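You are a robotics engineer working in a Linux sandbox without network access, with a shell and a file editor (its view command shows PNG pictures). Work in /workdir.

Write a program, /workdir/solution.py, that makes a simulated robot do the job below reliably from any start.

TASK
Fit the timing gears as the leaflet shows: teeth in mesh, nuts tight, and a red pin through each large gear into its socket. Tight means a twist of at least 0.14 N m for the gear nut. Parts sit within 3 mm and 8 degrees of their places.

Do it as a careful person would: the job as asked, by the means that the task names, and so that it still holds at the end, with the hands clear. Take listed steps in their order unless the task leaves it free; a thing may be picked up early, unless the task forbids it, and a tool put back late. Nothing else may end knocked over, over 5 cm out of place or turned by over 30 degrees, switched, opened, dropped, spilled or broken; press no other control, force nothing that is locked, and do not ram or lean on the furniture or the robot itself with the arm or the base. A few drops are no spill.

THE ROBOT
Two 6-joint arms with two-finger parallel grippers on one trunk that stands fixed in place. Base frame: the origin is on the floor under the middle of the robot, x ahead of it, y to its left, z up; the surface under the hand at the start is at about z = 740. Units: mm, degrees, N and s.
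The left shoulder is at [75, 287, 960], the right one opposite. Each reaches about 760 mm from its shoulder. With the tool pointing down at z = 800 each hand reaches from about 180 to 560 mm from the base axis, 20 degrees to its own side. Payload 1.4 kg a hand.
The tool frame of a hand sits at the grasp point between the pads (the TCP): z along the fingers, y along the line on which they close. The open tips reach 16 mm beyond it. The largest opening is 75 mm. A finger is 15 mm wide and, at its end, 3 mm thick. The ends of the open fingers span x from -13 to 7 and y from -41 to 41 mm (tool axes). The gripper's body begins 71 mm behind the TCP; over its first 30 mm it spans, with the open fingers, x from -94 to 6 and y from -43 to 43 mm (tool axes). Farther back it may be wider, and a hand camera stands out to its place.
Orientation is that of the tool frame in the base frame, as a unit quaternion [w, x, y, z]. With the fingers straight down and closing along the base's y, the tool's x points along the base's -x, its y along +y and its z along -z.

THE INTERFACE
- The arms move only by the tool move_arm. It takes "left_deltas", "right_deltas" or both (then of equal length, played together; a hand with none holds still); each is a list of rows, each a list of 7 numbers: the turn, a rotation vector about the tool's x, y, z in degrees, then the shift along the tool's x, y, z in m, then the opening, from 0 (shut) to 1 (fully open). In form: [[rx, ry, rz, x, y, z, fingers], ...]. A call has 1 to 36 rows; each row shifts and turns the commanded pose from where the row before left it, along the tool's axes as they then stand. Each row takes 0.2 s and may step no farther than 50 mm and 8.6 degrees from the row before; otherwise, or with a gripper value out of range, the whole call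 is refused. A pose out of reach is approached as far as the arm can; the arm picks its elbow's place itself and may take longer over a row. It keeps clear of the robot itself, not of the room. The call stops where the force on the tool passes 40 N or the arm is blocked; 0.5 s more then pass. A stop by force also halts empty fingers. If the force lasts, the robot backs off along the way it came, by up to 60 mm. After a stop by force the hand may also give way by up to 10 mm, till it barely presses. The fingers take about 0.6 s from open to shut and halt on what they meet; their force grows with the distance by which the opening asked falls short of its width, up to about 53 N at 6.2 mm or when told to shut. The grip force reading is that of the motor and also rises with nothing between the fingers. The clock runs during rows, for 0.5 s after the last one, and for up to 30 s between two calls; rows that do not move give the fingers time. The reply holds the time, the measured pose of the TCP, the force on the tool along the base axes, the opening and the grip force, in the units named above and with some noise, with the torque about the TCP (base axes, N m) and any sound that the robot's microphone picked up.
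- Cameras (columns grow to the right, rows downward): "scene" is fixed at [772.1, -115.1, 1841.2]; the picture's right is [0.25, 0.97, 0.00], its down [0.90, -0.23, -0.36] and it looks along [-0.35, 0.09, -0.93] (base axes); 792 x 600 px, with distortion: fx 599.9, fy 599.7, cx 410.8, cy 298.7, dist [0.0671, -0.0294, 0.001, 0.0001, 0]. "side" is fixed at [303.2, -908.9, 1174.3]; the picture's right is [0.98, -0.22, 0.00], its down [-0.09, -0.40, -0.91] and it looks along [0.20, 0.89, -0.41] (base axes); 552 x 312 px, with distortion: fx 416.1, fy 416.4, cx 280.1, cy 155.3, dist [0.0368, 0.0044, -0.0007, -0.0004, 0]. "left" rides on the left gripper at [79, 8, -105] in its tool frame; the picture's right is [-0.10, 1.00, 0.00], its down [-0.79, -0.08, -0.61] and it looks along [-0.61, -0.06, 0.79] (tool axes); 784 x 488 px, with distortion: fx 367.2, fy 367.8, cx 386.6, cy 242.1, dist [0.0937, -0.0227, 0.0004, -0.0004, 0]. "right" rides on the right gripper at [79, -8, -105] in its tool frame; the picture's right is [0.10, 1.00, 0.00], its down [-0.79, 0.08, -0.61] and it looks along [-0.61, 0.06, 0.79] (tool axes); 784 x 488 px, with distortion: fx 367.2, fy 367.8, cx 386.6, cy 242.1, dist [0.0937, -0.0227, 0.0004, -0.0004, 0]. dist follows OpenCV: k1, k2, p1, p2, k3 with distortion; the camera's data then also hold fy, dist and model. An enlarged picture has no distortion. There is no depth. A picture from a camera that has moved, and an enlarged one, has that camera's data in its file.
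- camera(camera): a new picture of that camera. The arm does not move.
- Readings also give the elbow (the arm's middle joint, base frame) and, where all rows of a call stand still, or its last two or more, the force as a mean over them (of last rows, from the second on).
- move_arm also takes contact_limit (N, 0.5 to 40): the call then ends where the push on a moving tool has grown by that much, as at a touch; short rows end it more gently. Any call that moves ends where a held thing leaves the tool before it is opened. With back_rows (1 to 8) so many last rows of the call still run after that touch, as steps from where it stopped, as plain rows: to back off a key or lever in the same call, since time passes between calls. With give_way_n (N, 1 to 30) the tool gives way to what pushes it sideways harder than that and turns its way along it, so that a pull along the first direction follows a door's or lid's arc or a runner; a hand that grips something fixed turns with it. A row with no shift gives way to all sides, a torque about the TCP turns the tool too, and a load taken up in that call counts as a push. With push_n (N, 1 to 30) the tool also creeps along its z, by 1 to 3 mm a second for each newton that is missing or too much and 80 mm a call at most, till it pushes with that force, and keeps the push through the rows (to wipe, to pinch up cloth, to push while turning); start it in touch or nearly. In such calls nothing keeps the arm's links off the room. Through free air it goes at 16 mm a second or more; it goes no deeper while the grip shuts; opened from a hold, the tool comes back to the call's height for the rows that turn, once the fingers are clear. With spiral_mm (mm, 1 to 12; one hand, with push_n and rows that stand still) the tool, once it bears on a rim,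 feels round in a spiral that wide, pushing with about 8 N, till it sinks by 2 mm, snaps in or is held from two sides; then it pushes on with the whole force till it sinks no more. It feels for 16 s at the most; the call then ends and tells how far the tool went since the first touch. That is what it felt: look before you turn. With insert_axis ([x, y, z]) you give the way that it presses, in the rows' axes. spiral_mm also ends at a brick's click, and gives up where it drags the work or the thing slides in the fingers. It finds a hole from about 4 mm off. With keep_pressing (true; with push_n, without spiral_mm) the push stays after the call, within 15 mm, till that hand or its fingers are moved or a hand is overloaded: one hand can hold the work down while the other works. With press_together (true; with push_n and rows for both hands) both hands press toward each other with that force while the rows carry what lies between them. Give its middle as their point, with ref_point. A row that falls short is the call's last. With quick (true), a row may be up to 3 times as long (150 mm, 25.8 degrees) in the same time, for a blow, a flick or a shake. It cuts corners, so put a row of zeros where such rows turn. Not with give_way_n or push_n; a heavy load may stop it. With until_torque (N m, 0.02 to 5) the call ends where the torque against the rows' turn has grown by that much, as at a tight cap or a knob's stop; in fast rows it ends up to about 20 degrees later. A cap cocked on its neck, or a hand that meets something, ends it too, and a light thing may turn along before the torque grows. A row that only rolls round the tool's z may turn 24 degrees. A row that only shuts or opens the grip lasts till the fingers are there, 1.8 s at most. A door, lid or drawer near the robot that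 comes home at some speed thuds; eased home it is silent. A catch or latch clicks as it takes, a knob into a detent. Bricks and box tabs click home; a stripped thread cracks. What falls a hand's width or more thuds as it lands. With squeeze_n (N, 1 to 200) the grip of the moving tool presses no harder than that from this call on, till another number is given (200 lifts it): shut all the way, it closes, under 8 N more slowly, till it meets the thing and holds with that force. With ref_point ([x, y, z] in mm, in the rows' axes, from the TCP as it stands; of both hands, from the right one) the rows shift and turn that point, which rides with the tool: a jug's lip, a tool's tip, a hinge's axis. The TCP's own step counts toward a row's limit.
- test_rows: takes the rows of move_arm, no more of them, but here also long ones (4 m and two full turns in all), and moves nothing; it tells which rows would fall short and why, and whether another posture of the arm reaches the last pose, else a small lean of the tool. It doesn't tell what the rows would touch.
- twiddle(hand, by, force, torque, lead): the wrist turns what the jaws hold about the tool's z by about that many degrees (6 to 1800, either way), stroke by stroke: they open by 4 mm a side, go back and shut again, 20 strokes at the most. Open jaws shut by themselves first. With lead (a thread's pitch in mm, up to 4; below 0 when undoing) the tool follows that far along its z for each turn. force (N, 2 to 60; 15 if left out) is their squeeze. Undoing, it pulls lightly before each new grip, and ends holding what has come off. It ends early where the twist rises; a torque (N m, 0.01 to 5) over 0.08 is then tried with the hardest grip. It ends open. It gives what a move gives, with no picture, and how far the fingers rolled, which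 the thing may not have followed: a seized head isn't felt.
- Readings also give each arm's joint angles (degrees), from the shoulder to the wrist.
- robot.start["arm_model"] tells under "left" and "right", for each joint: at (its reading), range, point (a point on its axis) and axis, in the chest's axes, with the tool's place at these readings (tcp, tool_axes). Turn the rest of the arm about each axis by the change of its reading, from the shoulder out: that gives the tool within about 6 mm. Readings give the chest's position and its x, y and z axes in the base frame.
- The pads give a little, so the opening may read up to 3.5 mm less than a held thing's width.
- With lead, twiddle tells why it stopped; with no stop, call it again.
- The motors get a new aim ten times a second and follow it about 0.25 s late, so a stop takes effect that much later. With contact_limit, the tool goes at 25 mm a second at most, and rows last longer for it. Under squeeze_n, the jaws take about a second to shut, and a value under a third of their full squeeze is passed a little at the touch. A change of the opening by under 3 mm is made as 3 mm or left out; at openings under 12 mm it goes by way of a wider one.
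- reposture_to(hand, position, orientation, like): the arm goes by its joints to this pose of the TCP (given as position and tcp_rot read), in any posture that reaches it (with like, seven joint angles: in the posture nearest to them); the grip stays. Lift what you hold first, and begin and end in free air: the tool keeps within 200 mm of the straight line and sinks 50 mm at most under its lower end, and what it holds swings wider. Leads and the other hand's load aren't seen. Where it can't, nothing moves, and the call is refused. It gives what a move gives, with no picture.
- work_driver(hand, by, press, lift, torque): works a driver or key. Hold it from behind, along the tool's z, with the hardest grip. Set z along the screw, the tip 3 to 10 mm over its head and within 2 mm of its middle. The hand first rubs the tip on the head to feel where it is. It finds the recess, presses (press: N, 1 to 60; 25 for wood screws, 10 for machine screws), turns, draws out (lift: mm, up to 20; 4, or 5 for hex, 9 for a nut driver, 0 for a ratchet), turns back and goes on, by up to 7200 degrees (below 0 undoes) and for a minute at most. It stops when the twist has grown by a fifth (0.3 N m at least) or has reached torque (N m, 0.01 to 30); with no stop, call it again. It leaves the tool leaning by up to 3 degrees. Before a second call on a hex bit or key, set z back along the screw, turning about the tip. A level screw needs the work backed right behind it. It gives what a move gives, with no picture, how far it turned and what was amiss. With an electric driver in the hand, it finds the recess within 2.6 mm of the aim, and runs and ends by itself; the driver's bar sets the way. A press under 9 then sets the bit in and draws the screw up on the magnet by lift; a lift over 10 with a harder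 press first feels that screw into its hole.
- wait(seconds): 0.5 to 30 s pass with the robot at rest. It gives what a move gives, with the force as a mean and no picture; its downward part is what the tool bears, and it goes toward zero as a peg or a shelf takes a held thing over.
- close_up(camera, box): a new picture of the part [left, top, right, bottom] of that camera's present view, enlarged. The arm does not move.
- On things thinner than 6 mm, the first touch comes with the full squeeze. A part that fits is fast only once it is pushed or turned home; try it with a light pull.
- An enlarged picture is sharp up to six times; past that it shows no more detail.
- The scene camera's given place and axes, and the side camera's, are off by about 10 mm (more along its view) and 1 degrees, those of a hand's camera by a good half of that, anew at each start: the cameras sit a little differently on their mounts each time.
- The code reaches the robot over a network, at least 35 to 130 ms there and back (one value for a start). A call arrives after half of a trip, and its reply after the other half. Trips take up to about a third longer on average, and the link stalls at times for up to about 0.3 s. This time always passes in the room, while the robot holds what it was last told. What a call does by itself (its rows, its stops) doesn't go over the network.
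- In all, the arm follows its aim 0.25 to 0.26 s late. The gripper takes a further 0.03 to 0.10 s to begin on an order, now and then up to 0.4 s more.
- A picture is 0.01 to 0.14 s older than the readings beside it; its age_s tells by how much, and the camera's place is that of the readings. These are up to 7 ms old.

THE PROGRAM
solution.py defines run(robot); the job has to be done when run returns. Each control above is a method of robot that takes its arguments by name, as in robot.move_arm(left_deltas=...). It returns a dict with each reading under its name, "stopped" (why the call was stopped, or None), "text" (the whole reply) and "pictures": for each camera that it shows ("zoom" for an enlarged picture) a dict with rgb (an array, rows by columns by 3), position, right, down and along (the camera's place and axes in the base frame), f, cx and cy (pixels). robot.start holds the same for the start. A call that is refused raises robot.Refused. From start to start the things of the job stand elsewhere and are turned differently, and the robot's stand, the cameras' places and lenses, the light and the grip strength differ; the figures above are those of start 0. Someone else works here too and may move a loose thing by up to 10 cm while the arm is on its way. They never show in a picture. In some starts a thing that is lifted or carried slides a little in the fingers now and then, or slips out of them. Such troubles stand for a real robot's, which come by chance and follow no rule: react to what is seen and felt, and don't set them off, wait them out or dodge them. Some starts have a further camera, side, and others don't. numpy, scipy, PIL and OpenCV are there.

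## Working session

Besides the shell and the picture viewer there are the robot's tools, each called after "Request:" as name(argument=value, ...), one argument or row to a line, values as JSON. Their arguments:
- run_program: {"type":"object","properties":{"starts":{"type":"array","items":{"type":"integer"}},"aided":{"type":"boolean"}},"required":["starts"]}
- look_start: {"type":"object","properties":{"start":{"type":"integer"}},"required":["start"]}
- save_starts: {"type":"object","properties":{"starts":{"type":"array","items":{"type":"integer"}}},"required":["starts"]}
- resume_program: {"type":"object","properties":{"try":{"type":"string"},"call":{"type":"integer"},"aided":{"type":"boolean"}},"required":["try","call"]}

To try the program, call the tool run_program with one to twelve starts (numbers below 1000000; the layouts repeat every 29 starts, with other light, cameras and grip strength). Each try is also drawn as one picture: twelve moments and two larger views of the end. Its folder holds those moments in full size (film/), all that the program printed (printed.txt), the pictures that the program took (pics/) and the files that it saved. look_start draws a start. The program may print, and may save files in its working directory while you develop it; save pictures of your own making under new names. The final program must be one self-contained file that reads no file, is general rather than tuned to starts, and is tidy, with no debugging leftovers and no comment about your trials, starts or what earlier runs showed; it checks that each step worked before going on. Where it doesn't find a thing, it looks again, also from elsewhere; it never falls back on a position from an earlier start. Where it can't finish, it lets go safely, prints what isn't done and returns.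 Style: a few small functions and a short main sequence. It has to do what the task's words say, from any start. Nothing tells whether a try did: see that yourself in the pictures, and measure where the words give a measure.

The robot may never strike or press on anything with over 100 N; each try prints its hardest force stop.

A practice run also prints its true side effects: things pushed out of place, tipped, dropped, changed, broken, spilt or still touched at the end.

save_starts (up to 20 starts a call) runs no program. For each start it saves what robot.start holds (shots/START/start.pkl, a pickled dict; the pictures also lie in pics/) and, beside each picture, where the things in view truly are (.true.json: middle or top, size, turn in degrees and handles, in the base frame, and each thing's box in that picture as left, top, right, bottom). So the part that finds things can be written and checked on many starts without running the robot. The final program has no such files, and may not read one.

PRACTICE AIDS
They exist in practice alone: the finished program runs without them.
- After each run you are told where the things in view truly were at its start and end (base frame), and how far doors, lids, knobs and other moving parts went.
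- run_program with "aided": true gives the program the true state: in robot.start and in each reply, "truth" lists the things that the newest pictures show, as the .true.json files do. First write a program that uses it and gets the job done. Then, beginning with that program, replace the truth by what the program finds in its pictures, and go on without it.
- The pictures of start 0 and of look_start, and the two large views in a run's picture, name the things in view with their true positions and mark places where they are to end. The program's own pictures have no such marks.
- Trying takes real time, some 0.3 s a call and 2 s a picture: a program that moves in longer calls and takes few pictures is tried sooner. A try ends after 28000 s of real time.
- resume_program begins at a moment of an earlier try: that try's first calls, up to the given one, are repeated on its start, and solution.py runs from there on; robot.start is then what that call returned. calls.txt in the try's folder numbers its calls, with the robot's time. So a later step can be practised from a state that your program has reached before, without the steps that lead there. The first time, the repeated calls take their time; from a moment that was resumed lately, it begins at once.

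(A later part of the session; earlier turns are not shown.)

Request:
run_program(
  starts=[0],
)

```text
start 0: the program ran to its end; ended at 10 s after 20 calls; force stops 0; side effects: none; picture: runs/004_start0/film.png
truly, at the start (base frame, mm): idler bush middle [323.0, 100.0, 752.0], turned 169.0 degrees; idler gear middle [454.0, 524.0, 752.0], turned 163.0 degrees; gear washer middle [465.0, -166.0, 754.0], turned -90.0 degrees; crank gear middle [344.0, 425.0, 752.0], turned -1.0 degrees; gear washer middle [465.0, -222.0, 754.0], turned -90.0 degrees; cam gear middle [501.0, 278.0, 752.0], turned 61.0 degrees; gear washer middle [465.0, -278.0, 754.0], turned -90.0 degrees; pump gear middle [591.0, -187.0, 752.0], turned -115.0 degrees; gear washer middle [465.0, -334.0, 754.0], turned -90.0 degrees; timing pin middle [699.0, -402.0, 766.0], turned -101.0 degrees; timing pin middle [396.0, -121.0, 766.0], turned 157.0 degrees; gear nut middle [359.0, -167.0, 746.0], turned 82.0 degrees; gear nut middle [407.0, -268.0, 746.0], turned 20.0 degrees; gear nut middle [703.0, -186.0, 746.0], turned 102.0 degrees; gear nut middle [425.0, -386.0, 746.0], turned 141.0 degrees; timing case middle [475.0, 52.0, 771.0], turned -90.0 degrees
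truly, at the end (base frame, mm): idler bush middle [323.0, 100.0, 752.0], turned 169.0 degrees; idler gear middle [454.0, 524.0, 752.0], turned 163.0 degrees; gear washer middle [465.0, -166.0, 754.0], turned -90.0 degrees; crank gear middle [344.0, 425.0, 752.0], turned -1.0 degrees; gear washer middle [465.0, -222.0, 754.0], turned -90.0 degrees; cam gear middle [501.0, 278.0, 752.0], turned 61.0 degrees; gear washer middle [465.0, -278.0, 754.0], turned -90.0 degrees; pump gear middle [591.0, -187.0, 752.0], turned -115.0 degrees; gear washer middle [465.0, -334.0, 754.0], turned -90.0 degrees; timing pin middle [699.0, -402.0, 766.0], turned -101.0 degrees; timing pin middle [396.0, -121.0, 766.0], turned 157.0 degrees; gear nut middle [359.0, -167.0, 746.0], turned 82.0 degrees; gear nut middle [407.0, -268.0, 746.0], turned 20.0 degrees; gear nut middle [703.0, -186.0, 746.0], turned 102.0 degrees; gear nut middle [425.0, -386.0, 746.0], turned 141.0 degrees; timing case middle [475.0, 52.0, 771.0], turned -90.0 degrees
```

```bash
cd /workdir; mkdir -p tools; cat > tools/mos.py <<'EOF'
import sys
from PIL import Image, ImageDraw
def mosaic(files,out,cols=3,w=600):
    ims=[Image.open(f).convert('RGB') for f in files]
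    ims=[i.resize((w,int(i.height*w/i.width)),Image.LANCZOS) for i in ims]
    h=max(i.height for i in ims)
    rows=(len(ims)+cols-1)//cols
    W=Image.new('RGB',(w*cols,h*rows))
    for k,(i,f) in enumerate(zip(ims,files)):
        ImageDraw.Draw(i).text((3,3),'/'.join(f.split('/')[-2:]),fill=(255,255,0))
        W.paste(i,((k%cols)*w,(k//cols)*h))
    W.save(out)
if __name__=='__main__':
    mosaic(sys.argv[4:],sys.argv[1],int(sys.argv[2]),int(sys.argv[3]))
EOF
R=runs/004_start0; python3 tools/mos.py pics/a.png 2 784 $R/c?.png; python3 tools/mos.py pics/b.png 3 600 $R/p_*.png;  python3 tools/mos.py pics/c.png 3 552 $R/s_*.png
```

```text
(no output)
```

View /workdir/pics/a.png

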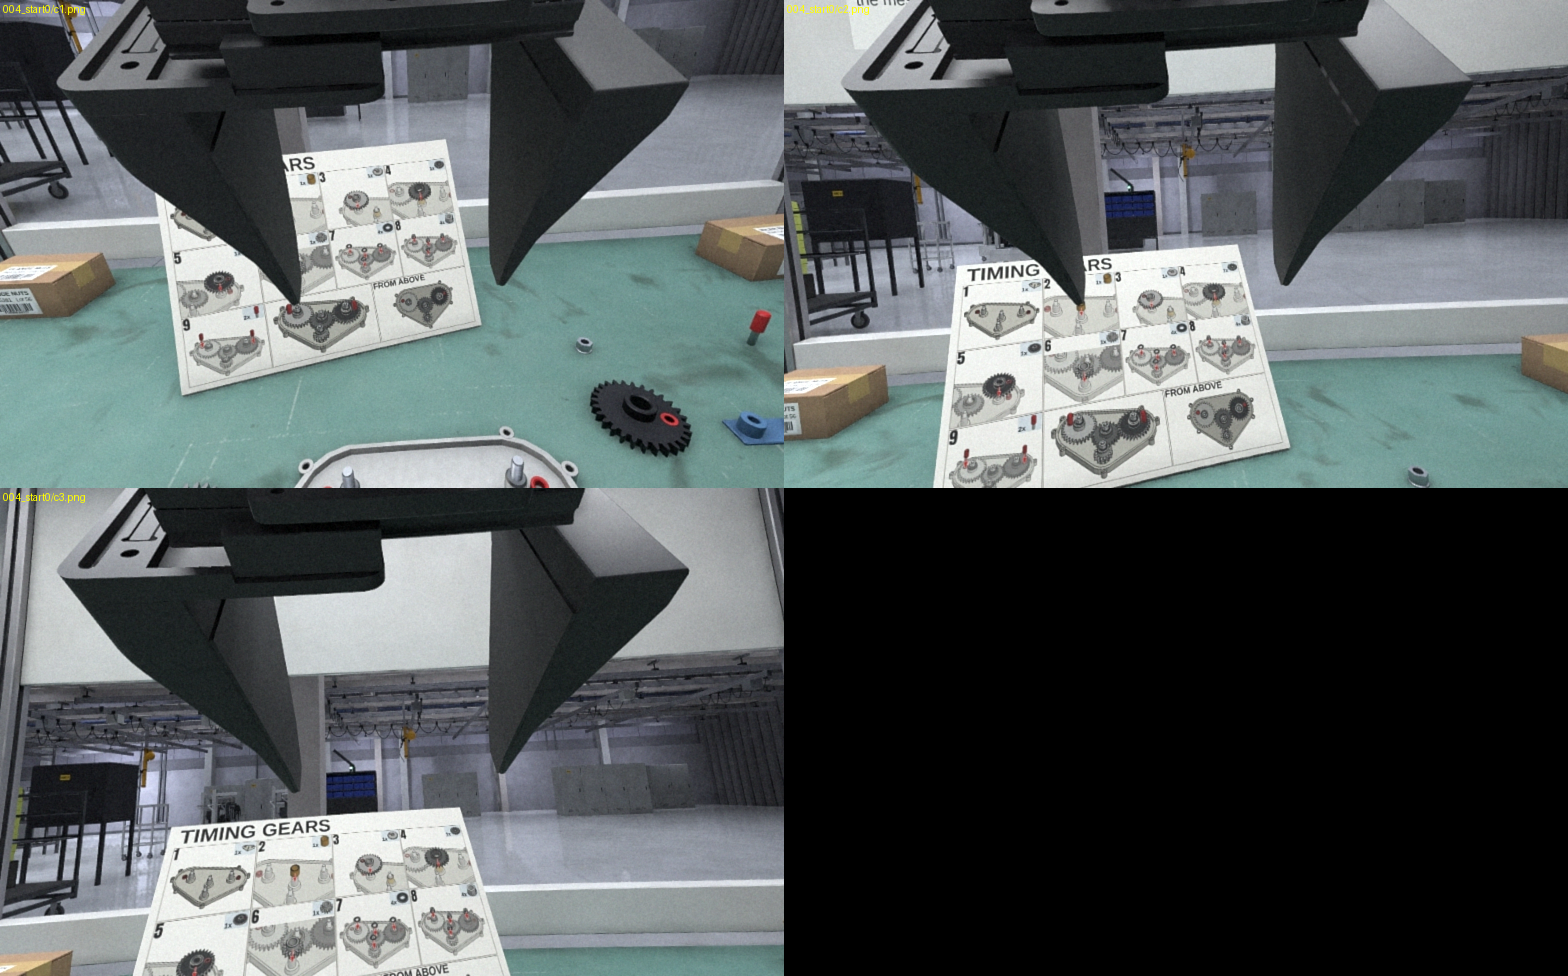

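View /workdir/pics/b.png

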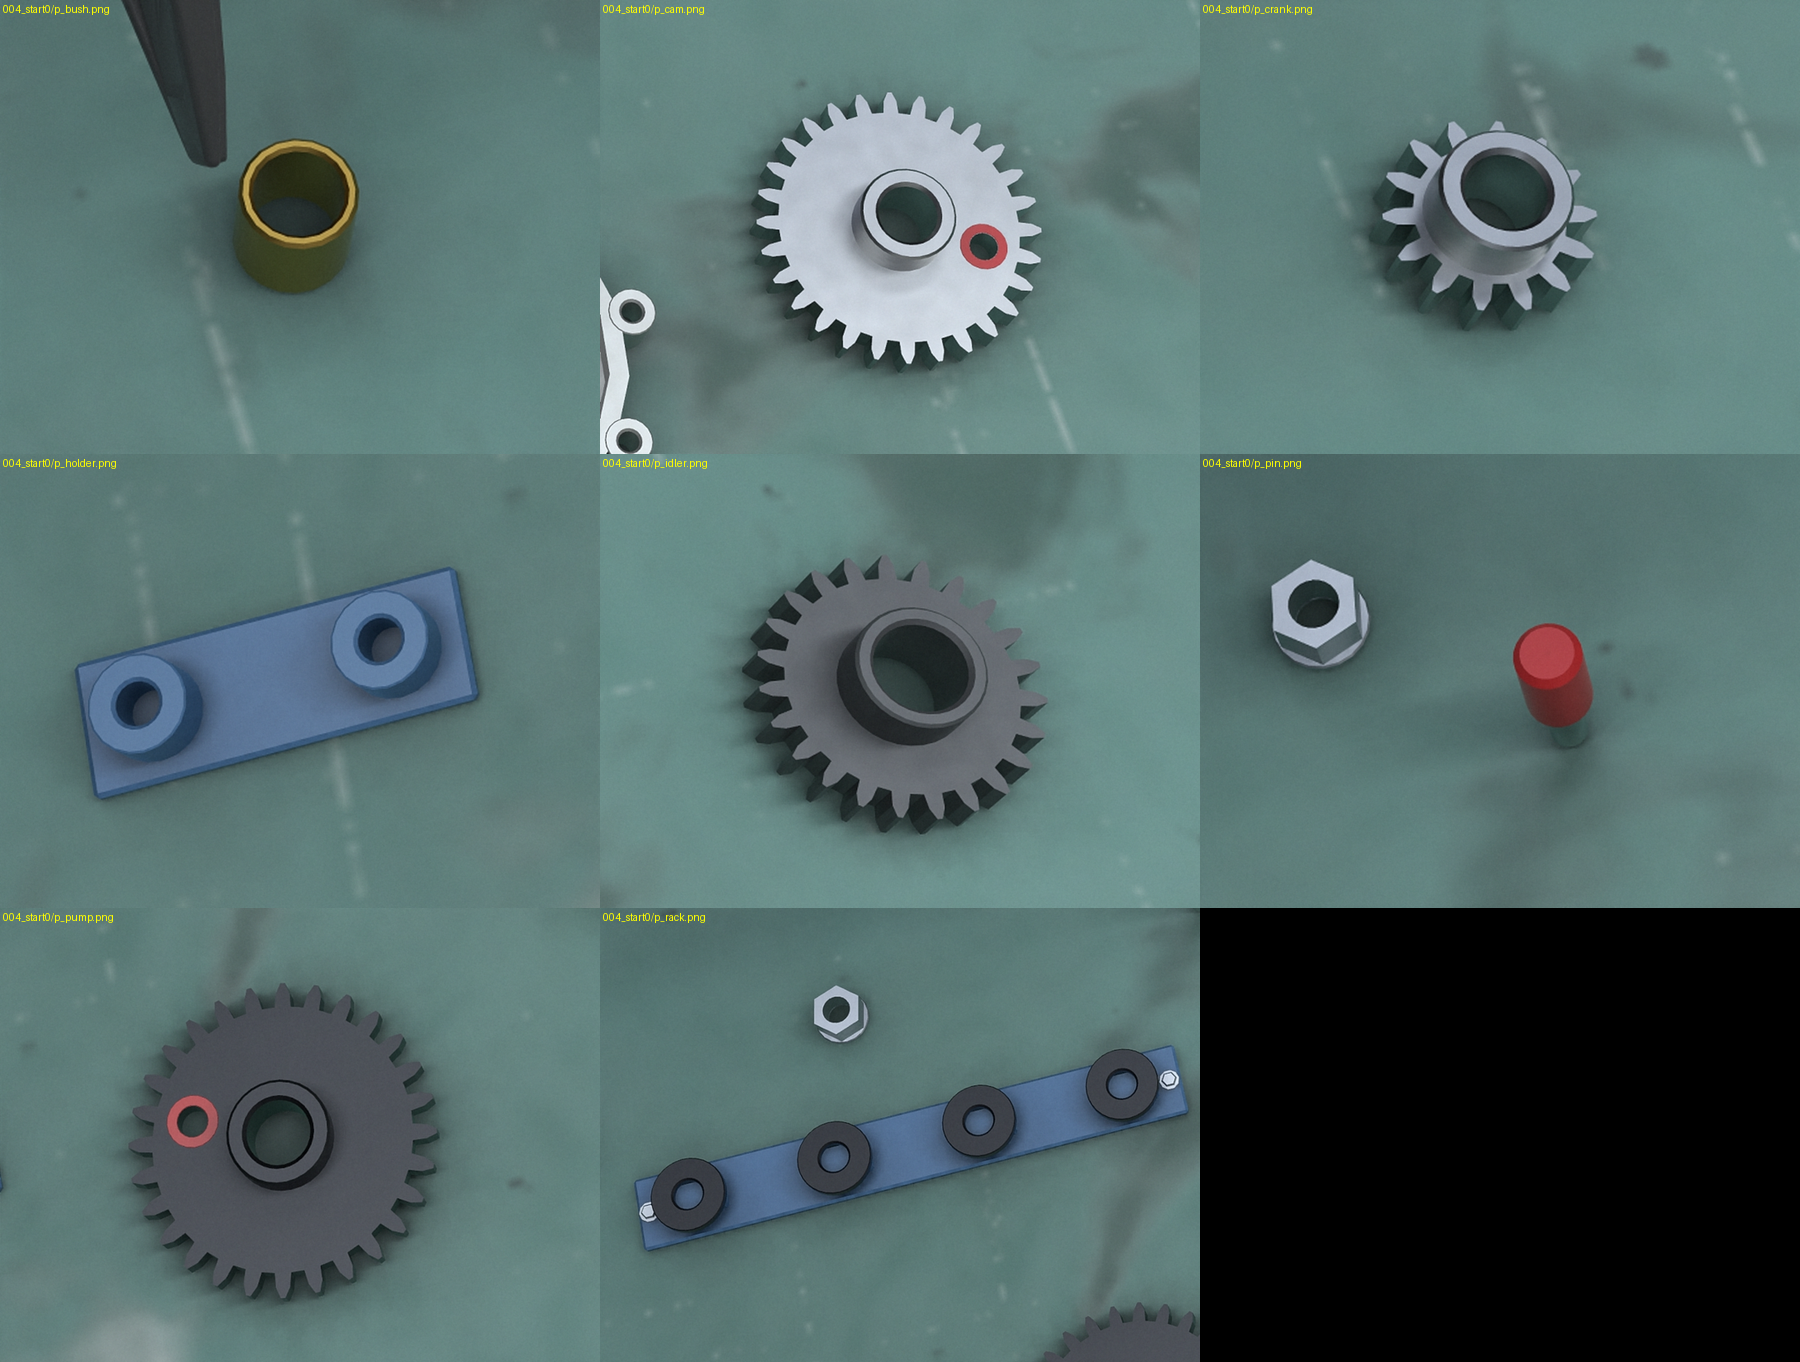

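View /workdir/pics/c.png

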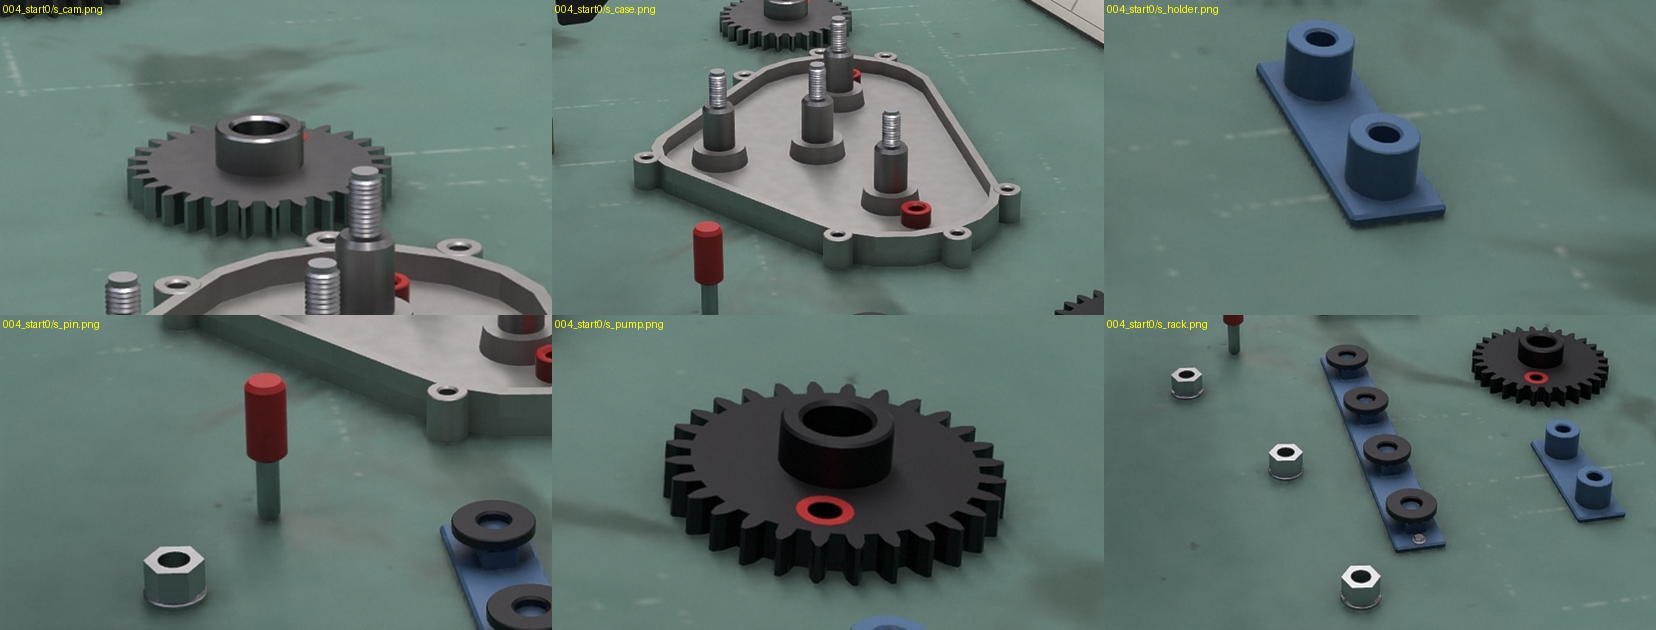

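```bash
cd /workdir; cat > solution.py <<'EOF'
import numpy as np
from PIL import Image
def run(robot):
    def sv(r, name, rot=True):
        for k,p in r['pictures'].items():
            a=p['rgb']
            if rot: a=a[::-1,::-1]
            Image.fromarray(np.ascontiguousarray(a)).save(f'{name}.png')
    r=robot.move_arm(left_deltas=[[0,-3,0,-0.02,0,0,1]]*8)
    r=robot.move_arm(left_deltas=[[0,-5,0,-0.0,0,0,1]]*6)
    r=robot.camera(camera='left'); sv(r,'c2')
    def box(l,t,r_,b): return [784-r_,488-b,784-l,488-t]
    sv(robot.close_up(camera='left', box=box(140,270,340,410)),'l1')
    sv(robot.close_up(camera='left', box=box(300,270,500,410)),'l2')
    sv(robot.close_up(camera='left', box=box(140,360,340,488)),'l3')
    sv(robot.close_up(camera='left', box=box(300,360,500,488)),'l4')
    r=robot.move_arm(left_deltas=[[0,-5,0,-0.0,0,0,1]]*8)
    r=robot.camera(camera='left'); sv(r,'c3')
    r=robot.move_arm(left_deltas=[[0,-5,0,-0.0,0,0,1]]*4)
    r=robot.camera(camera='left'); sv(r,'c4')
EOF
```

```text
(no output)
```

Request:
run_program(
  starts=[0],
)

```text
start 0: the program ran to its end; ended at 10 s after 11 calls; force stops 0; side effects: none; picture: runs/005_start0/film.png
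truly, at the start (base frame, mm): idler bush middle [323.0, 100.0, 752.0], turned 169.0 degrees; idler gear middle [454.0, 524.0, 752.0], turned 163.0 degrees; gear washer middle [465.0, -166.0, 754.0], turned -90.0 degrees; crank gear middle [344.0, 425.0, 752.0], turned -1.0 degrees; gear washer middle [465.0, -222.0, 754.0], turned -90.0 degrees; cam gear middle [501.0, 278.0, 752.0], turned 61.0 degrees; gear washer middle [465.0, -278.0, 754.0], turned -90.0 degrees; pump gear middle [591.0, -187.0, 752.0], turned -115.0 degrees; gear washer middle [465.0, -334.0, 754.0], turned -90.0 degrees; timing pin middle [699.0, -402.0, 766.0], turned -101.0 degrees; timing pin middle [396.0, -121.0, 766.0], turned 157.0 degrees; gear nut middle [359.0, -167.0, 746.0], turned 82.0 degrees; gear nut middle [407.0, -268.0, 746.0], turned 20.0 degrees; gear nut middle [703.0, -186.0, 746.0], turned 102.0 degrees; gear nut middle [425.0, -386.0, 746.0], turned 141.0 degrees; timing case middle [475.0, 52.0, 771.0], turned -90.0 degrees
truly, at the end (base frame, mm): idler bush middle [323.0, 100.0, 752.0], turned 169.0 degrees; idler gear middle [454.0, 524.0, 752.0], turned 163.0 degrees; gear washer middle [465.0, -166.0, 754.0], turned -90.0 degrees; crank gear middle [344.0, 425.0, 752.0], turned -1.0 degrees; gear washer middle [465.0, -222.0, 754.0], turned -90.0 degrees; cam gear middle [501.0, 278.0, 752.0], turned 61.0 degrees; gear washer middle [465.0, -278.0, 754.0], turned -90.0 degrees; pump gear middle [591.0, -187.0, 752.0], turned -115.0 degrees; gear washer middle [465.0, -334.0, 754.0], turned -90.0 degrees; timing pin middle [699.0, -402.0, 766.0], turned -101.0 degrees; timing pin middle [396.0, -121.0, 766.0], turned 157.0 degrees; gear nut middle [359.0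, -167.0, 746.0], turned 82.0 degrees; gear nut middle [407.0, -268.0, 746.0], turned 20.0 degrees; gear nut middle [703.0, -186.0, 746.0], turned 102.0 degrees; gear nut middle [425.0, -386.0, 746.0], turned 141.0 degrees; timing case middle [475.0, 52.0, 771.0], turned -90.0 degrees
```

```bash
cd /workdir; R=runs/005_start0; python3 tools/mos.py pics/a.png 2 784 $R/c?.png; python3 tools/mos.py pics/b.png 2 784 $R/l?.png
```

```text
(no output)
```

View /workdir/pics/a.png

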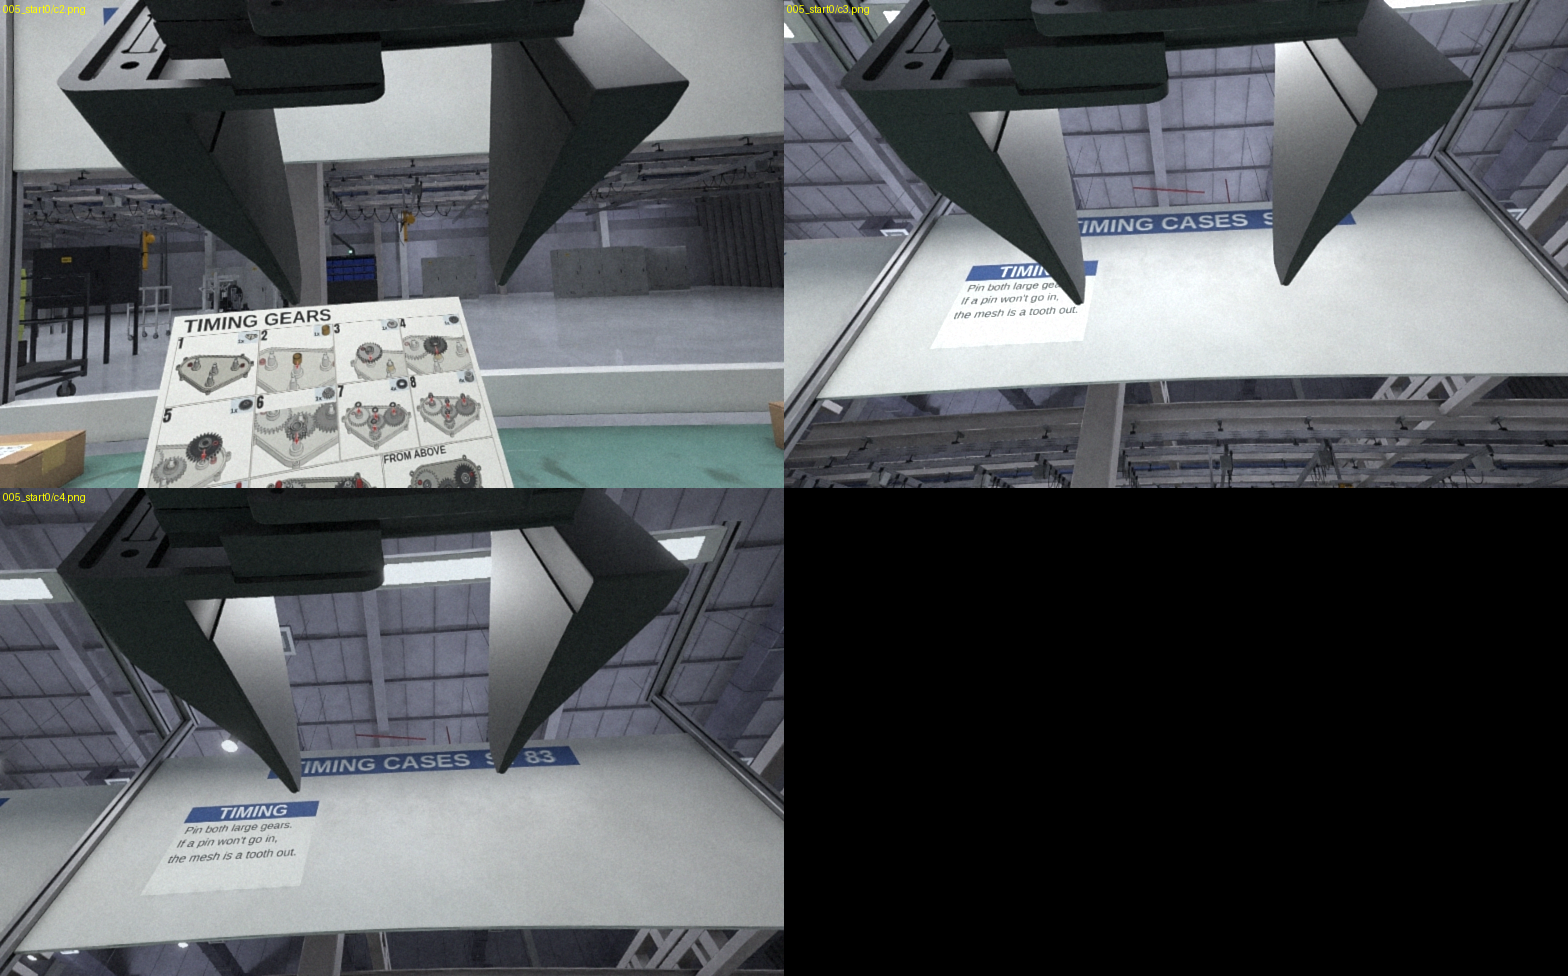

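View /workdir/pics/b.png

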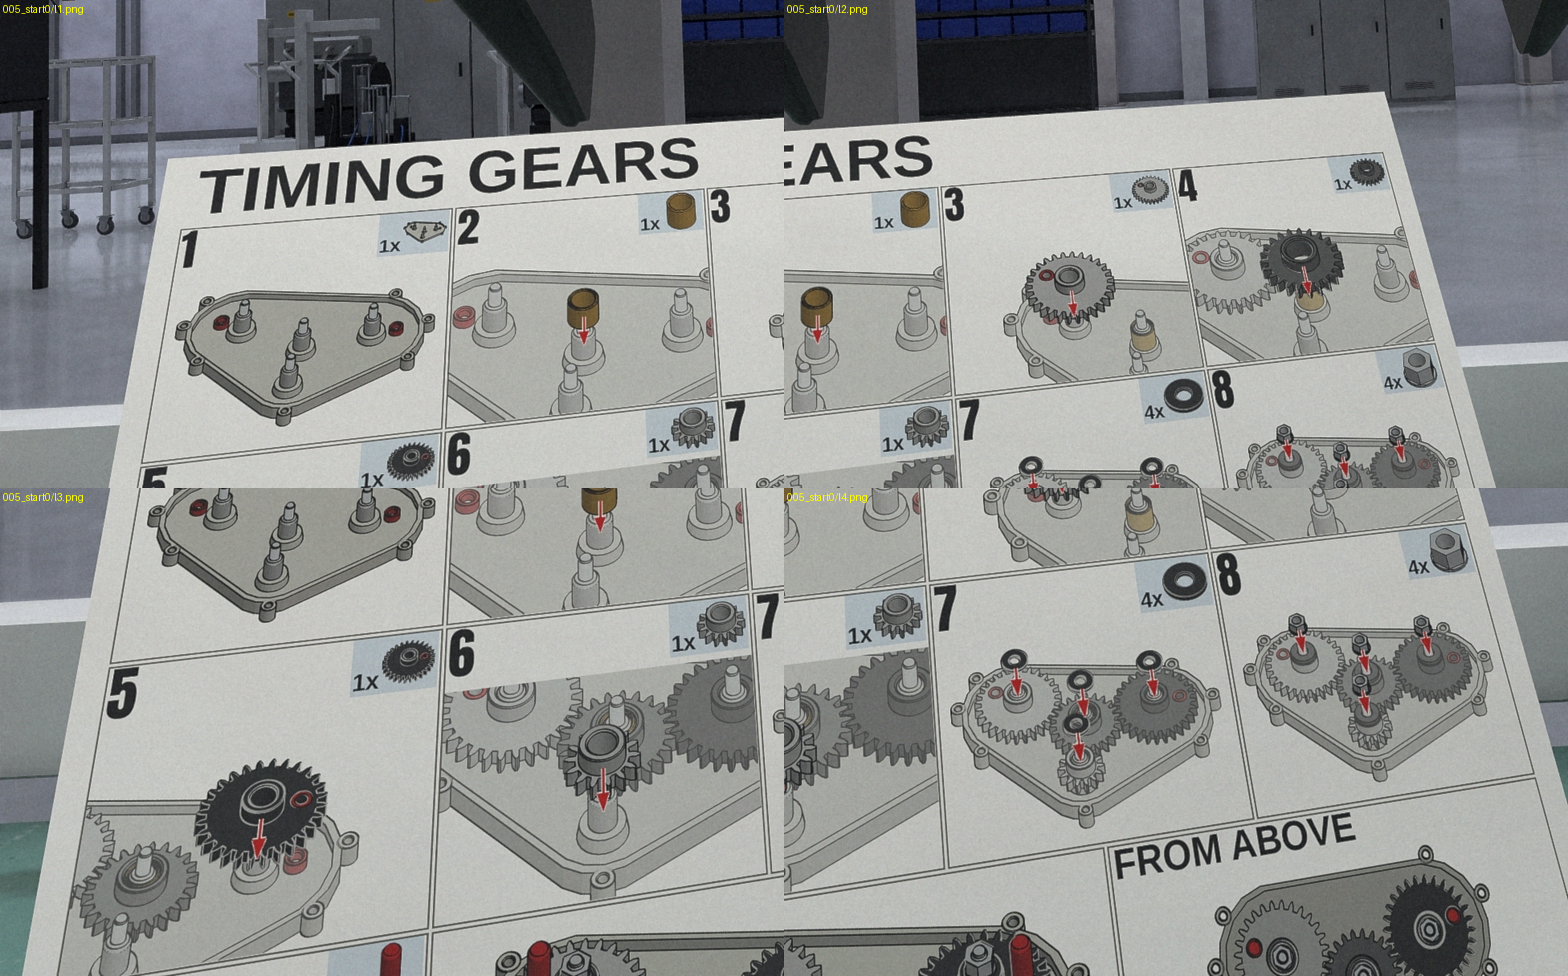

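```bash
cd /workdir; cat > tools/lay.py <<'EOF'
import json,glob,pickle,numpy as np
def truth(i):
    T={}
    for f in glob.glob(f'/workdir/shots/{i}/pics/*.true.json'):
        for t in json.load(open(f))['things']:
            T[(t['name'],tuple(t['centre']))]=t
    return list(T.values())
if __name__=='__main__':
  for i in range(29):
    s=pickle.load(open(f'/workdir/shots/{i}/start.pkl','rb'))
    T=truth(i)
    print(i,'n',len(T),list(s['pictures']),'L',s['left_position'],'R',s['right_position'],'chest',s['chest position'], 'scene',s['pictures']['scene']['position'],s['pictures']['scene']['f'],s['pictures']['scene']['rgb'].shape,s['pictures']['left']['rgb'].shape,s['pictures']['left']['f'])
    T.sort(key=lambda t:t['name'])
    print('    ',' '.join(f"{t['name'].split()[0 if t['name'].endswith('gear') else 1]}({t['centre'][0]:.0f},{t['centre'][1]:.0f}"+(f",z{t['centre'][2]:.0f},yaw{t['yaw']:.0f},{t['size']})" if 'case' in t['name'] else (f",z{t['centre'][2]:.0f})" if 'pin' in t['name'] else ')')) for t in T))
EOF
python3 tools/lay.py
```

```text
0 n 16 ['scene', 'right', 'left', 'side'] L [262.1, 78.3, 1013.6] R [331.2, -214.6, 957.8] chest [0.1, 0.1, 960.0] scene [ 772.1 -115.1 1841.2] 599.9 (600, 792, 3) (488, 784, 3) 367.2
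     cam(501,278) crank(344,425) nut(359,-167) nut(407,-268) nut(703,-186) nut(425,-386) washer(465,-166) washer(465,-222) washer(465,-278) washer(465,-334) bush(323,100) idler(454,524) pump(591,-187) case(475,52,z771,yaw-90,[282.0, 200.0, 62.0]) pin(699,-402,z766) pin(396,-121,z766)
1 n 16 ['scene', 'right', 'left', 'side'] L [268.1, 56.3, 958.5] R [217.7, -510.2, 958.7] chest [0.0, -0.1, 959.9] scene [ 249.7  228.3 1843.5] 699.0 (600, 792, 3) (488, 784, 3) 367.2
     cam(673,274) crank(376,67) nut(585,-216) nut(704,-321) nut(378,-180) nut(422,-453) washer(515,-216) washer(515,-272) washer(515,-328) washer(515,-382) bush(390,215) idler(546,249) pump(759,-464) case(525,2,z771,yaw-90,[282.0, 200.0, 62.0]) pin(400,-354,z766) pin(386,-314,z766)
2 n 16 ['scene', 'right', 'left', 'side'] L [306.5, 384.3, 956.8] R [334.6, -340.0, 957.9] chest [0.1, -0.0, 960.0] scene [ 658.8  -92.1 1872.4] 562.2 (600, 792, 3) (488, 784, 3) 367.2
     cam(333,-166) crank(664,114) nut(667,-63) nut(449,-461) nut(404,-338) nut(359,-321) washer(515,-316) washer(515,-372) washer(515,-428) washer(515,-484) bush(434,249) idler(496,170) pump(750,-401) case(525,-98,z771,yaw-90,[282.0, 200.0, 62.0]) pin(649,-565,z766) pin(461,-315,z766)
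3 n 16 ['scene', 'right', 'left', 'side'] L [272.8, 13.8, 958.4] R [312.3, -240.9, 979.6] chest [0.1, 0.0, 960.0] scene [ 661.3 -160.4 1817.3] 532.5 (600, 792, 3) (488, 784, 3) 367.2
     cam(485,131) crank(341,273) nut(334,-459) nut(324,-299) nut(277,-516) nut(486,-277) washer(415,-316) washer(415,-372) washer(415,-428) washer(415,-484) bush(319,77) idler(569,343) pump(571,-358) case(425,-98,z771,yaw-90,[282.0, 200.0, 62.0]) pin(569,-170,z766) pin(698,-426,z766)
4 n 16 ['scene', 'right', 'left', 'side'] L [318.4, 101.4, 958.2] R [257.1, -469.6, 956.7] chest [0.0, 0.1, 960.1] scene [ 229.9  200.8 2201.5] 810.2 (600, 792, 3) (488, 784, 3) 367.2
     cam(422,270) crank(697,355) nut(762,-149) nut(400,0) nut(413,-63) nut(721,-100) washer(565,-216) washer(565,-272) washer(565,-328) washer(565,-384) bush(387,170) idler(638,451) pump(671,-244) case(575,2,z771,yaw-90,[282.0, 200.0, 62.0]) pin(485,-300,z766) pin(420,-262,z766)
5 n 16 ['scene', 'right', 'left', 'side'] L [273.3, -14.6, 958.9] R [302.0, -373.8, 957.9] chest [0.0, 0.0, 959.9] scene [ 522.6  -37.2 1873.7] 647.7 (600, 792, 3) (488, 784, 3) 367.2
     cam(480,250) crank(286,84) nut(257,-141) nut(263,-428) nut(373,-456) nut(679,-340) washer(415,-266) washer(415,-322) washer(416,-365) washer(415,-434) bush(297,175) idler(314,366) pump(306,-296) case(425,-48,z771,yaw-90,[282.0, 200.0, 62.0]) pin(425,-536,z766) pin(564,-419,z766)
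6 n 16 ['scene', 'right', 'left', 'side'] L [299.0, 148.9, 984.6] R [307.6, -130.2, 957.8] chest [-0.0, 0.1, 960.2] scene [ 712.6  159.8 1784.6] 737.1 (600, 792, 3) (488, 784, 3) 367.2
     cam(562,266) crank(416,259) nut(501,-408) nut(693,-271) nut(301,-401) nut(321,-125) washer(415,-166) washer(413,-217) washer(415,-278) washer(415,-334) bush(294,290) idler(432,426) pump(297,-299) case(425,52,z771,yaw-90,[282.0, 200.0, 62.0]) pin(548,48,z766) pin(373,-220,z766)
7 n 16 ['scene', 'right', 'left', 'side'] L [312.7, 119.5, 958.1] R [270.8, -449.5, 955.6] chest [-0.0, 0.0, 960.0] scene [ 488.3 -682.4 1572.5] 605.2 (600, 792, 3) (488, 784, 3) 367.2
     cam(391,105) crank(556,278) nut(483,-245) nut(473,-174) nut(424,-57) nut(459,-303) washer(566,-161) washer(565,-222) washer(565,-278) washer(565,-334) bush(695,452) idler(451,300) pump(691,-208) case(575,52,z771,yaw-90,[282.0, 200.0, 62.0]) pin(428,-137,z766) pin(732,-364,z766)
8 n 16 ['scene', 'right', 'left', 'side'] L [271.1, 36.8, 958.3] R [205.0, -516.7, 957.1] chest [0.0, 0.0, 960.0] scene [ 228.1 -455.4 1786. ] 623.2 (600, 792, 3) (488, 784, 3) 367.2
     cam(472,195) crank(310,267) nut(304,-1) nut(314,-231) nut(324,-307) nut(737,-452) washer(466,-312) washer(465,-372) washer(465,-428) washer(466,-476) bush(575,196) idler(334,129) pump(605,-365) case(475,-98,z771,yaw-90,[282.0, 200.0, 62.0]) pin(527,-527,z766) pin(344,-353,z766)
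9 n 16 ['scene', 'right', 'left', 'side'] L [273.2, -6.5, 958.8] R [301.4, -326.4, 983.4] chest [-0.1, -0.1, 959.9] scene [ 841.9 -979.9 1794.6] 810.2 (600, 792, 3) (488, 784, 3) 367.2
     cam(439,328) crank(311,-76) nut(311,-158) nut(341,-335) nut(527,-336) nut(421,-333) washer(465,-166) washer(466,-214) washer(465,-278) washer(465,-334) bush(288,29) idler(708,426) pump(589,-471) case(475,52,z771,yaw-90,[282.0, 200.0, 62.0]) pin(679,-342,z766) pin(355,-449,z766)
10 n 16 ['scene', 'right', 'left', 'side'] L [295.3, 154.6, 1022.3] R [272.1, -452.3, 956.0] chest [0.2, 0.1, 960.1] scene [ 352.  -620.2 1634.2] 550.1 (600, 792, 3) (488, 784, 3) 367.2
     cam(421,442) crank(497,568) nut(685,-46) nut(613,-139) nut(357,-38) nut(647,-94) washer(515,-116) washer(515,-172) washer(515,-228) washer(515,-284) bush(362,237) idler(648,311) pump(760,-204) case(525,102,z771,yaw-90,[282.0, 200.0, 62.0]) pin(515,-367,z766) pin(571,-112,z766)
11 n 16 ['scene', 'right', 'left', 'side'] L [306.7, 124.1, 959.1] R [284.8, -173.6, 1011.4] chest [-0.2, -0.1, 959.9] scene [ 808.6  109.9 1775.1] 651.3 (600, 792, 3) (488, 784, 3) 367.2
     cam(395,394) crank(602,121) nut(283,213) nut(288,-136) nut(271,119) nut(261,-273) washer(415,-116) washer(415,-174) washer(415,-228) washer(415,-284) bush(438,288) idler(604,517) pump(534,-163) case(425,102,z771,yaw-90,[282.0, 200.0, 62.0]) pin(577,-304,z766) pin(623,-111,z766)
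12 n 16 ['scene', 'right', 'left', 'side'] L [265.0, 70.9, 984.8] R [227.8, -495.9, 1008.8] chest [-0.0, 0.1, 959.9] scene [ 139.9  -91.9 1846. ] 628.7 (600, 792, 3) (488, 784, 3) 367.2
     cam(545,180) crank(405,365) nut(306,-356) nut(295,-75) nut(281,-454) nut(605,-433) washer(415,-266) washer(416,-319) washer(415,-378) washer(416,-440) bush(280,111) idler(406,161) pump(545,-285) case(425,-48,z771,yaw-90,[282.0, 200.0, 62.0]) pin(460,-396,z766) pin(302,-294,z766)
13 n 16 ['scene', 'right', 'left', 'side'] L [259.7, 81.3, 992.9] R [317.0, -533.5, 956.2] chest [0.0, 0.1, 959.9] scene [  48.2 -248.8 2170. ] 810.2 (600, 792, 3) (488, 784, 3) 367.2
     cam(378,400) crank(330,259) nut(293,-22) nut(269,55) nut(595,-336) nut(257,-70) washer(415,-159) washer(415,-222) washer(415,-278) washer(415,-334) bush(288,170) idler(565,350) pump(661,-232) case(425,52,z771,yaw-90,[282.0, 200.0, 62.0]) pin(640,-349,z766) pin(230,-327,z766)
14 n 16 ['scene', 'right', 'left', 'side'] L [268.0, 49.0, 958.2] R [204.3, -518.0, 983.4] chest [-0.0, -0.1, 959.8] scene [ 261.4   15.9 1873.1] 569.9 (600, 792, 3) (488, 784, 3) 367.2
     cam(306,-3) crank(352,245) nut(343,-118) nut(469,-572) nut(392,-387) nut(373,-510) washer(465,-316) washer(465,-372) washer(465,-428) washer(465,-484) bush(582,374) idler(553,143) pump(610,-348) case(475,-98,z771,yaw-90,[282.0, 200.0, 62.0]) pin(627,-465,z766) pin(408,-319,z766)
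15 n 15 ['scene', 'right', 'left', 'side'] L [324.9, 525.4, 957.7] R [264.7, -463.3, 984.9] chest [-0.0, -0.1, 960.0] scene [ 144.  -166.8 1835. ] 652.8 (600, 792, 3) (488, 784, 3) 367.2
     cam(375,227) crank(569,422) nut(609,-229) nut(354,-216) nut(548,-499) nut(384,-286) washer(465,-216) washer(465,-268) washer(465,-328) washer(465,-384) bush(528,211) idler(631,315) pump(689,-275) pin(645,-61,z766) pin(360,-397,z766)
16 n 16 ['scene', 'right', 'left', 'side'] L [264.5, 66.2, 1012.2] R [359.9, -261.4, 958.2] chest [0.1, 0.1, 960.0] scene [ 668.4  -92.8 2143.9] 810.2 (600, 792, 3) (488, 784, 3) 367.2
     cam(566,162) crank(388,235) nut(676,-166) nut(377,-310) nut(632,-184) nut(394,-255) washer(465,-266) washer(465,-322) washer(465,-378) washer(465,-434) bush(470,180) idler(609,329) pump(310,-147) case(475,-48,z771,yaw-90,[282.0, 200.0, 62.0]) pin(603,-123,z766) pin(305,-401,z766)
17 n 15 ['scene', 'right', 'left', 'side'] L [293.0, 409.0, 956.7] R [218.6, -509.9, 957.2] chest [-0.1, 0.0, 960.1] scene [ 310.5  -41.1 1895.4] 727.8 (600, 792, 3) (488, 784, 3) 367.2
     cam(414,314) crank(460,197) nut(340,-147) nut(437,-455) nut(427,-255) nut(708,-65) washer(515,-216) washer(515,-272) washer(515,-328) washer(515,-384) bush(657,220) idler(732,403) pump(681,-239) pin(589,-420,z766) pin(495,-462,z766)
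18 n 16 ['scene', 'right', 'left', 'side'] L [310.1, 120.9, 958.1] R [272.2, -454.0, 977.6] chest [0.1, -0.1, 960.1] scene [ -37.6  192.4 2129.9] 785.1 (600, 792, 3) (488, 784, 3) 367.2
     cam(551,311) crank(310,-49) nut(302,61) nut(602,-109) nut(407,-277) nut(330,-115) washer(467,-129) washer(465,-172) washer(465,-228) washer(464,-279) bush(665,463) idler(386,354) pump(761,-227) case(475,102,z771,yaw-90,[282.0, 200.0, 62.0]) pin(615,-9,z766) pin(537,-124,z766)
19 n 16 ['scene', 'right', 'left', 'side'] L [266.8, 62.2, 958.2] R [228.9, -493.3, 1018.4] chest [-0.0, -0.0, 959.9] scene [ 590.6  -41.2 1890.2] 634.2 (600, 792, 3) (488, 784, 3) 367.2
     cam(608,199) crank(358,63) nut(451,-329) nut(383,-63) nut(447,-380) nut(570,-305) washer(515,-266) washer(515,-322) washer(515,-378) washer(515,-436) bush(549,387) idler(480,165) pump(746,-368) case(525,-48,z771,yaw-90,[282.0, 200.0, 62.0]) pin(412,-452,z766) pin(665,-273,z766)
20 n 16 ['scene', 'right', 'left', 'side'] L [271.5, 34.5, 958.4] R [331.2, -287.1, 958.0] chest [0.1, -0.0, 959.9] scene [ 242.9 -423.3 1816.9] 617.5 (600, 792, 3) (488, 784, 3) 367.2
     cam(531,145) crank(311,98) nut(510,-302) nut(640,-170) nut(399,-605) nut(650,-416) washer(465,-316) washer(465,-372) washer(467,-416) washer(465,-484) bush(631,-13) idler(450,320) pump(618,-318) case(475,-98,z771,yaw-90,[282.0, 200.0, 62.0]) pin(520,-512,z766) pin(378,-352,z766)
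21 n 15 ['scene', 'right', 'left', 'side'] L [271.8, 450.3, 955.6] R [251.8, -477.8, 957.0] chest [0.0, 0.3, 959.9] scene [  48.8  119.5 2139.6] 810.2 (600, 792, 3) (488, 784, 3) 367.2
     cam(438,218) crank(624,375) nut(425,-191) nut(350,-253) nut(553,-458) nut(418,-367) washer(515,-216) washer(514,-280) washer(515,-328) washer(515,-374) bush(577,250) idler(515,400) pump(617,-240) pin(452,-243,z766) pin(440,-475,z766)
22 n 16 ['scene', 'right', 'left', 'side'] L [312.7, 114.5, 982.8] R [335.7, -207.7, 958.2] chest [0.0, 0.0, 960.1] scene [ 716.5  -36.  1895.6] 667.0 (600, 792, 3) (488, 784, 3) 367.2
     cam(443,287) crank(338,213) nut(627,-192) nut(291,-38) nut(770,-282) nut(286,-463) washer(465,-216) washer(465,-272) washer(465,-328) washer(466,-382) bush(538,197) idler(408,477) pump(531,-516) case(475,2,z771,yaw-90,[282.0, 200.0, 62.0]) pin(361,-395,z766) pin(643,-486,z766)
23 n 16 ['scene', 'right', 'left', 'side'] L [267.3, 57.3, 1009.8] R [230.0, -499.7, 1011.6] chest [-0.0, 0.0, 959.8] scene [ 262.1  199.5 1892.8] 726.6 (600, 792, 3) (488, 784, 3) 367.2
     cam(655,179) crank(456,241) nut(614,-555) nut(463,-267) nut(519,-526) nut(391,-181) washer(515,-266) washer(515,-322) washer(515,-378) washer(515,-434) bush(454,162) idler(708,397) pump(611,-282) case(525,-48,z771,yaw-90,[282.0, 200.0, 62.0]) pin(333,-231,z766) pin(639,-343,z747)
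24 n 16 ['scene', 'right', 'left', 'side'] L [273.7, 12.8, 958.5] R [212.1, -512.1, 988.7] chest [0.0, -0.1, 960.0] scene [ 330.  1041.  1669.3] 810.2 (600, 792, 3) (488, 784, 3) 367.2
     cam(680,225) crank(421,30) nut(408,-91) nut(460,-336) nut(714,-154) nut(521,-244) washer(565,-266) washer(565,-322) washer(565,-378) washer(565,-434) bush(569,364) idler(506,229) pump(693,-295) case(575,-48,z771,yaw-90,[282.0, 200.0, 62.0]) pin(432,-475,z766) pin(481,-218,z766)
25 n 16 ['scene', 'right', 'left', 'side'] L [361.8, 212.6, 957.6] R [278.3, -444.0, 956.0] chest [-0.0, -0.1, 960.1] scene [ 110.1 -195.1 1799.8] 641.8 (600, 792, 3) (488, 784, 3) 367.2
     cam(505,388) crank(352,330) nut(626,-106) nut(607,-318) nut(324,-84) nut(257,-143) washer(415,-116) washer(415,-172) washer(415,-228) washer(415,-284) bush(282,383) idler(335,472) pump(497,-139) case(425,102,z771,yaw-90,[282.0, 200.0, 62.0]) pin(571,-6,z766) pin(456,-403,z766)
26 n 16 ['scene', 'right', 'left', 'side'] L [309.8, 122.2, 958.1] R [335.3, -207.1, 986.3] chest [0.1, -0.1, 960.0] scene [ -54.7  345.5 2097.4] 810.2 (600, 792, 3) (488, 784, 3) 367.2
     cam(206,115) crank(468,291) nut(246,-348) nut(607,-316) nut(277,-163) nut(514,-244) washer(365,-166) washer(365,-222) washer(365,-278) washer(364,-340) bush(327,294) idler(479,418) pump(221,-256) case(375,52,z771,yaw-90,[282.0, 200.0, 62.0]) pin(418,-300,z766) pin(430,-117,z766)
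27 n 15 ['scene', 'right', 'left', 'side'] L [306.1, 377.6, 952.9] R [188.6, -526.6, 993.1] chest [0.0, 0.1, 959.7] scene [  62.6  -94.8 2207.5] 810.2 (600, 792, 3) (488, 784, 3) 367.2
     cam(559,168) crank(426,244) nut(520,-419) nut(401,-552) nut(328,-176) nut(347,-235) washer(465,-266) washer(465,-322) washer(464,-378) washer(465,-434) bush(622,55) idler(553,355) pump(536,-568) pin(542,-483,z766) pin(658,-373,z766)
28 n 16 ['scene', 'right', 'left', 'side'] L [312.2, 114.5, 957.8] R [240.2, -487.3, 991.6] chest [-0.1, -0.1, 960.0] scene [  80.   -97.2 1817.9] 645.8 (600, 792, 3) (488, 784, 3) 367.2
     cam(616,281) crank(359,178) nut(401,-417) nut(414,-313) nut(711,-151) nut(369,-143) washer(515,-166) washer(515,-222) washer(515,-278) washer(515,-334) bush(746,396) idler(544,455) pump(602,-177) case(525,52,z771,yaw-90,[282.0, 200.0, 62.0]) pin(615,-442,z766) pin(345,-211,z766)
```

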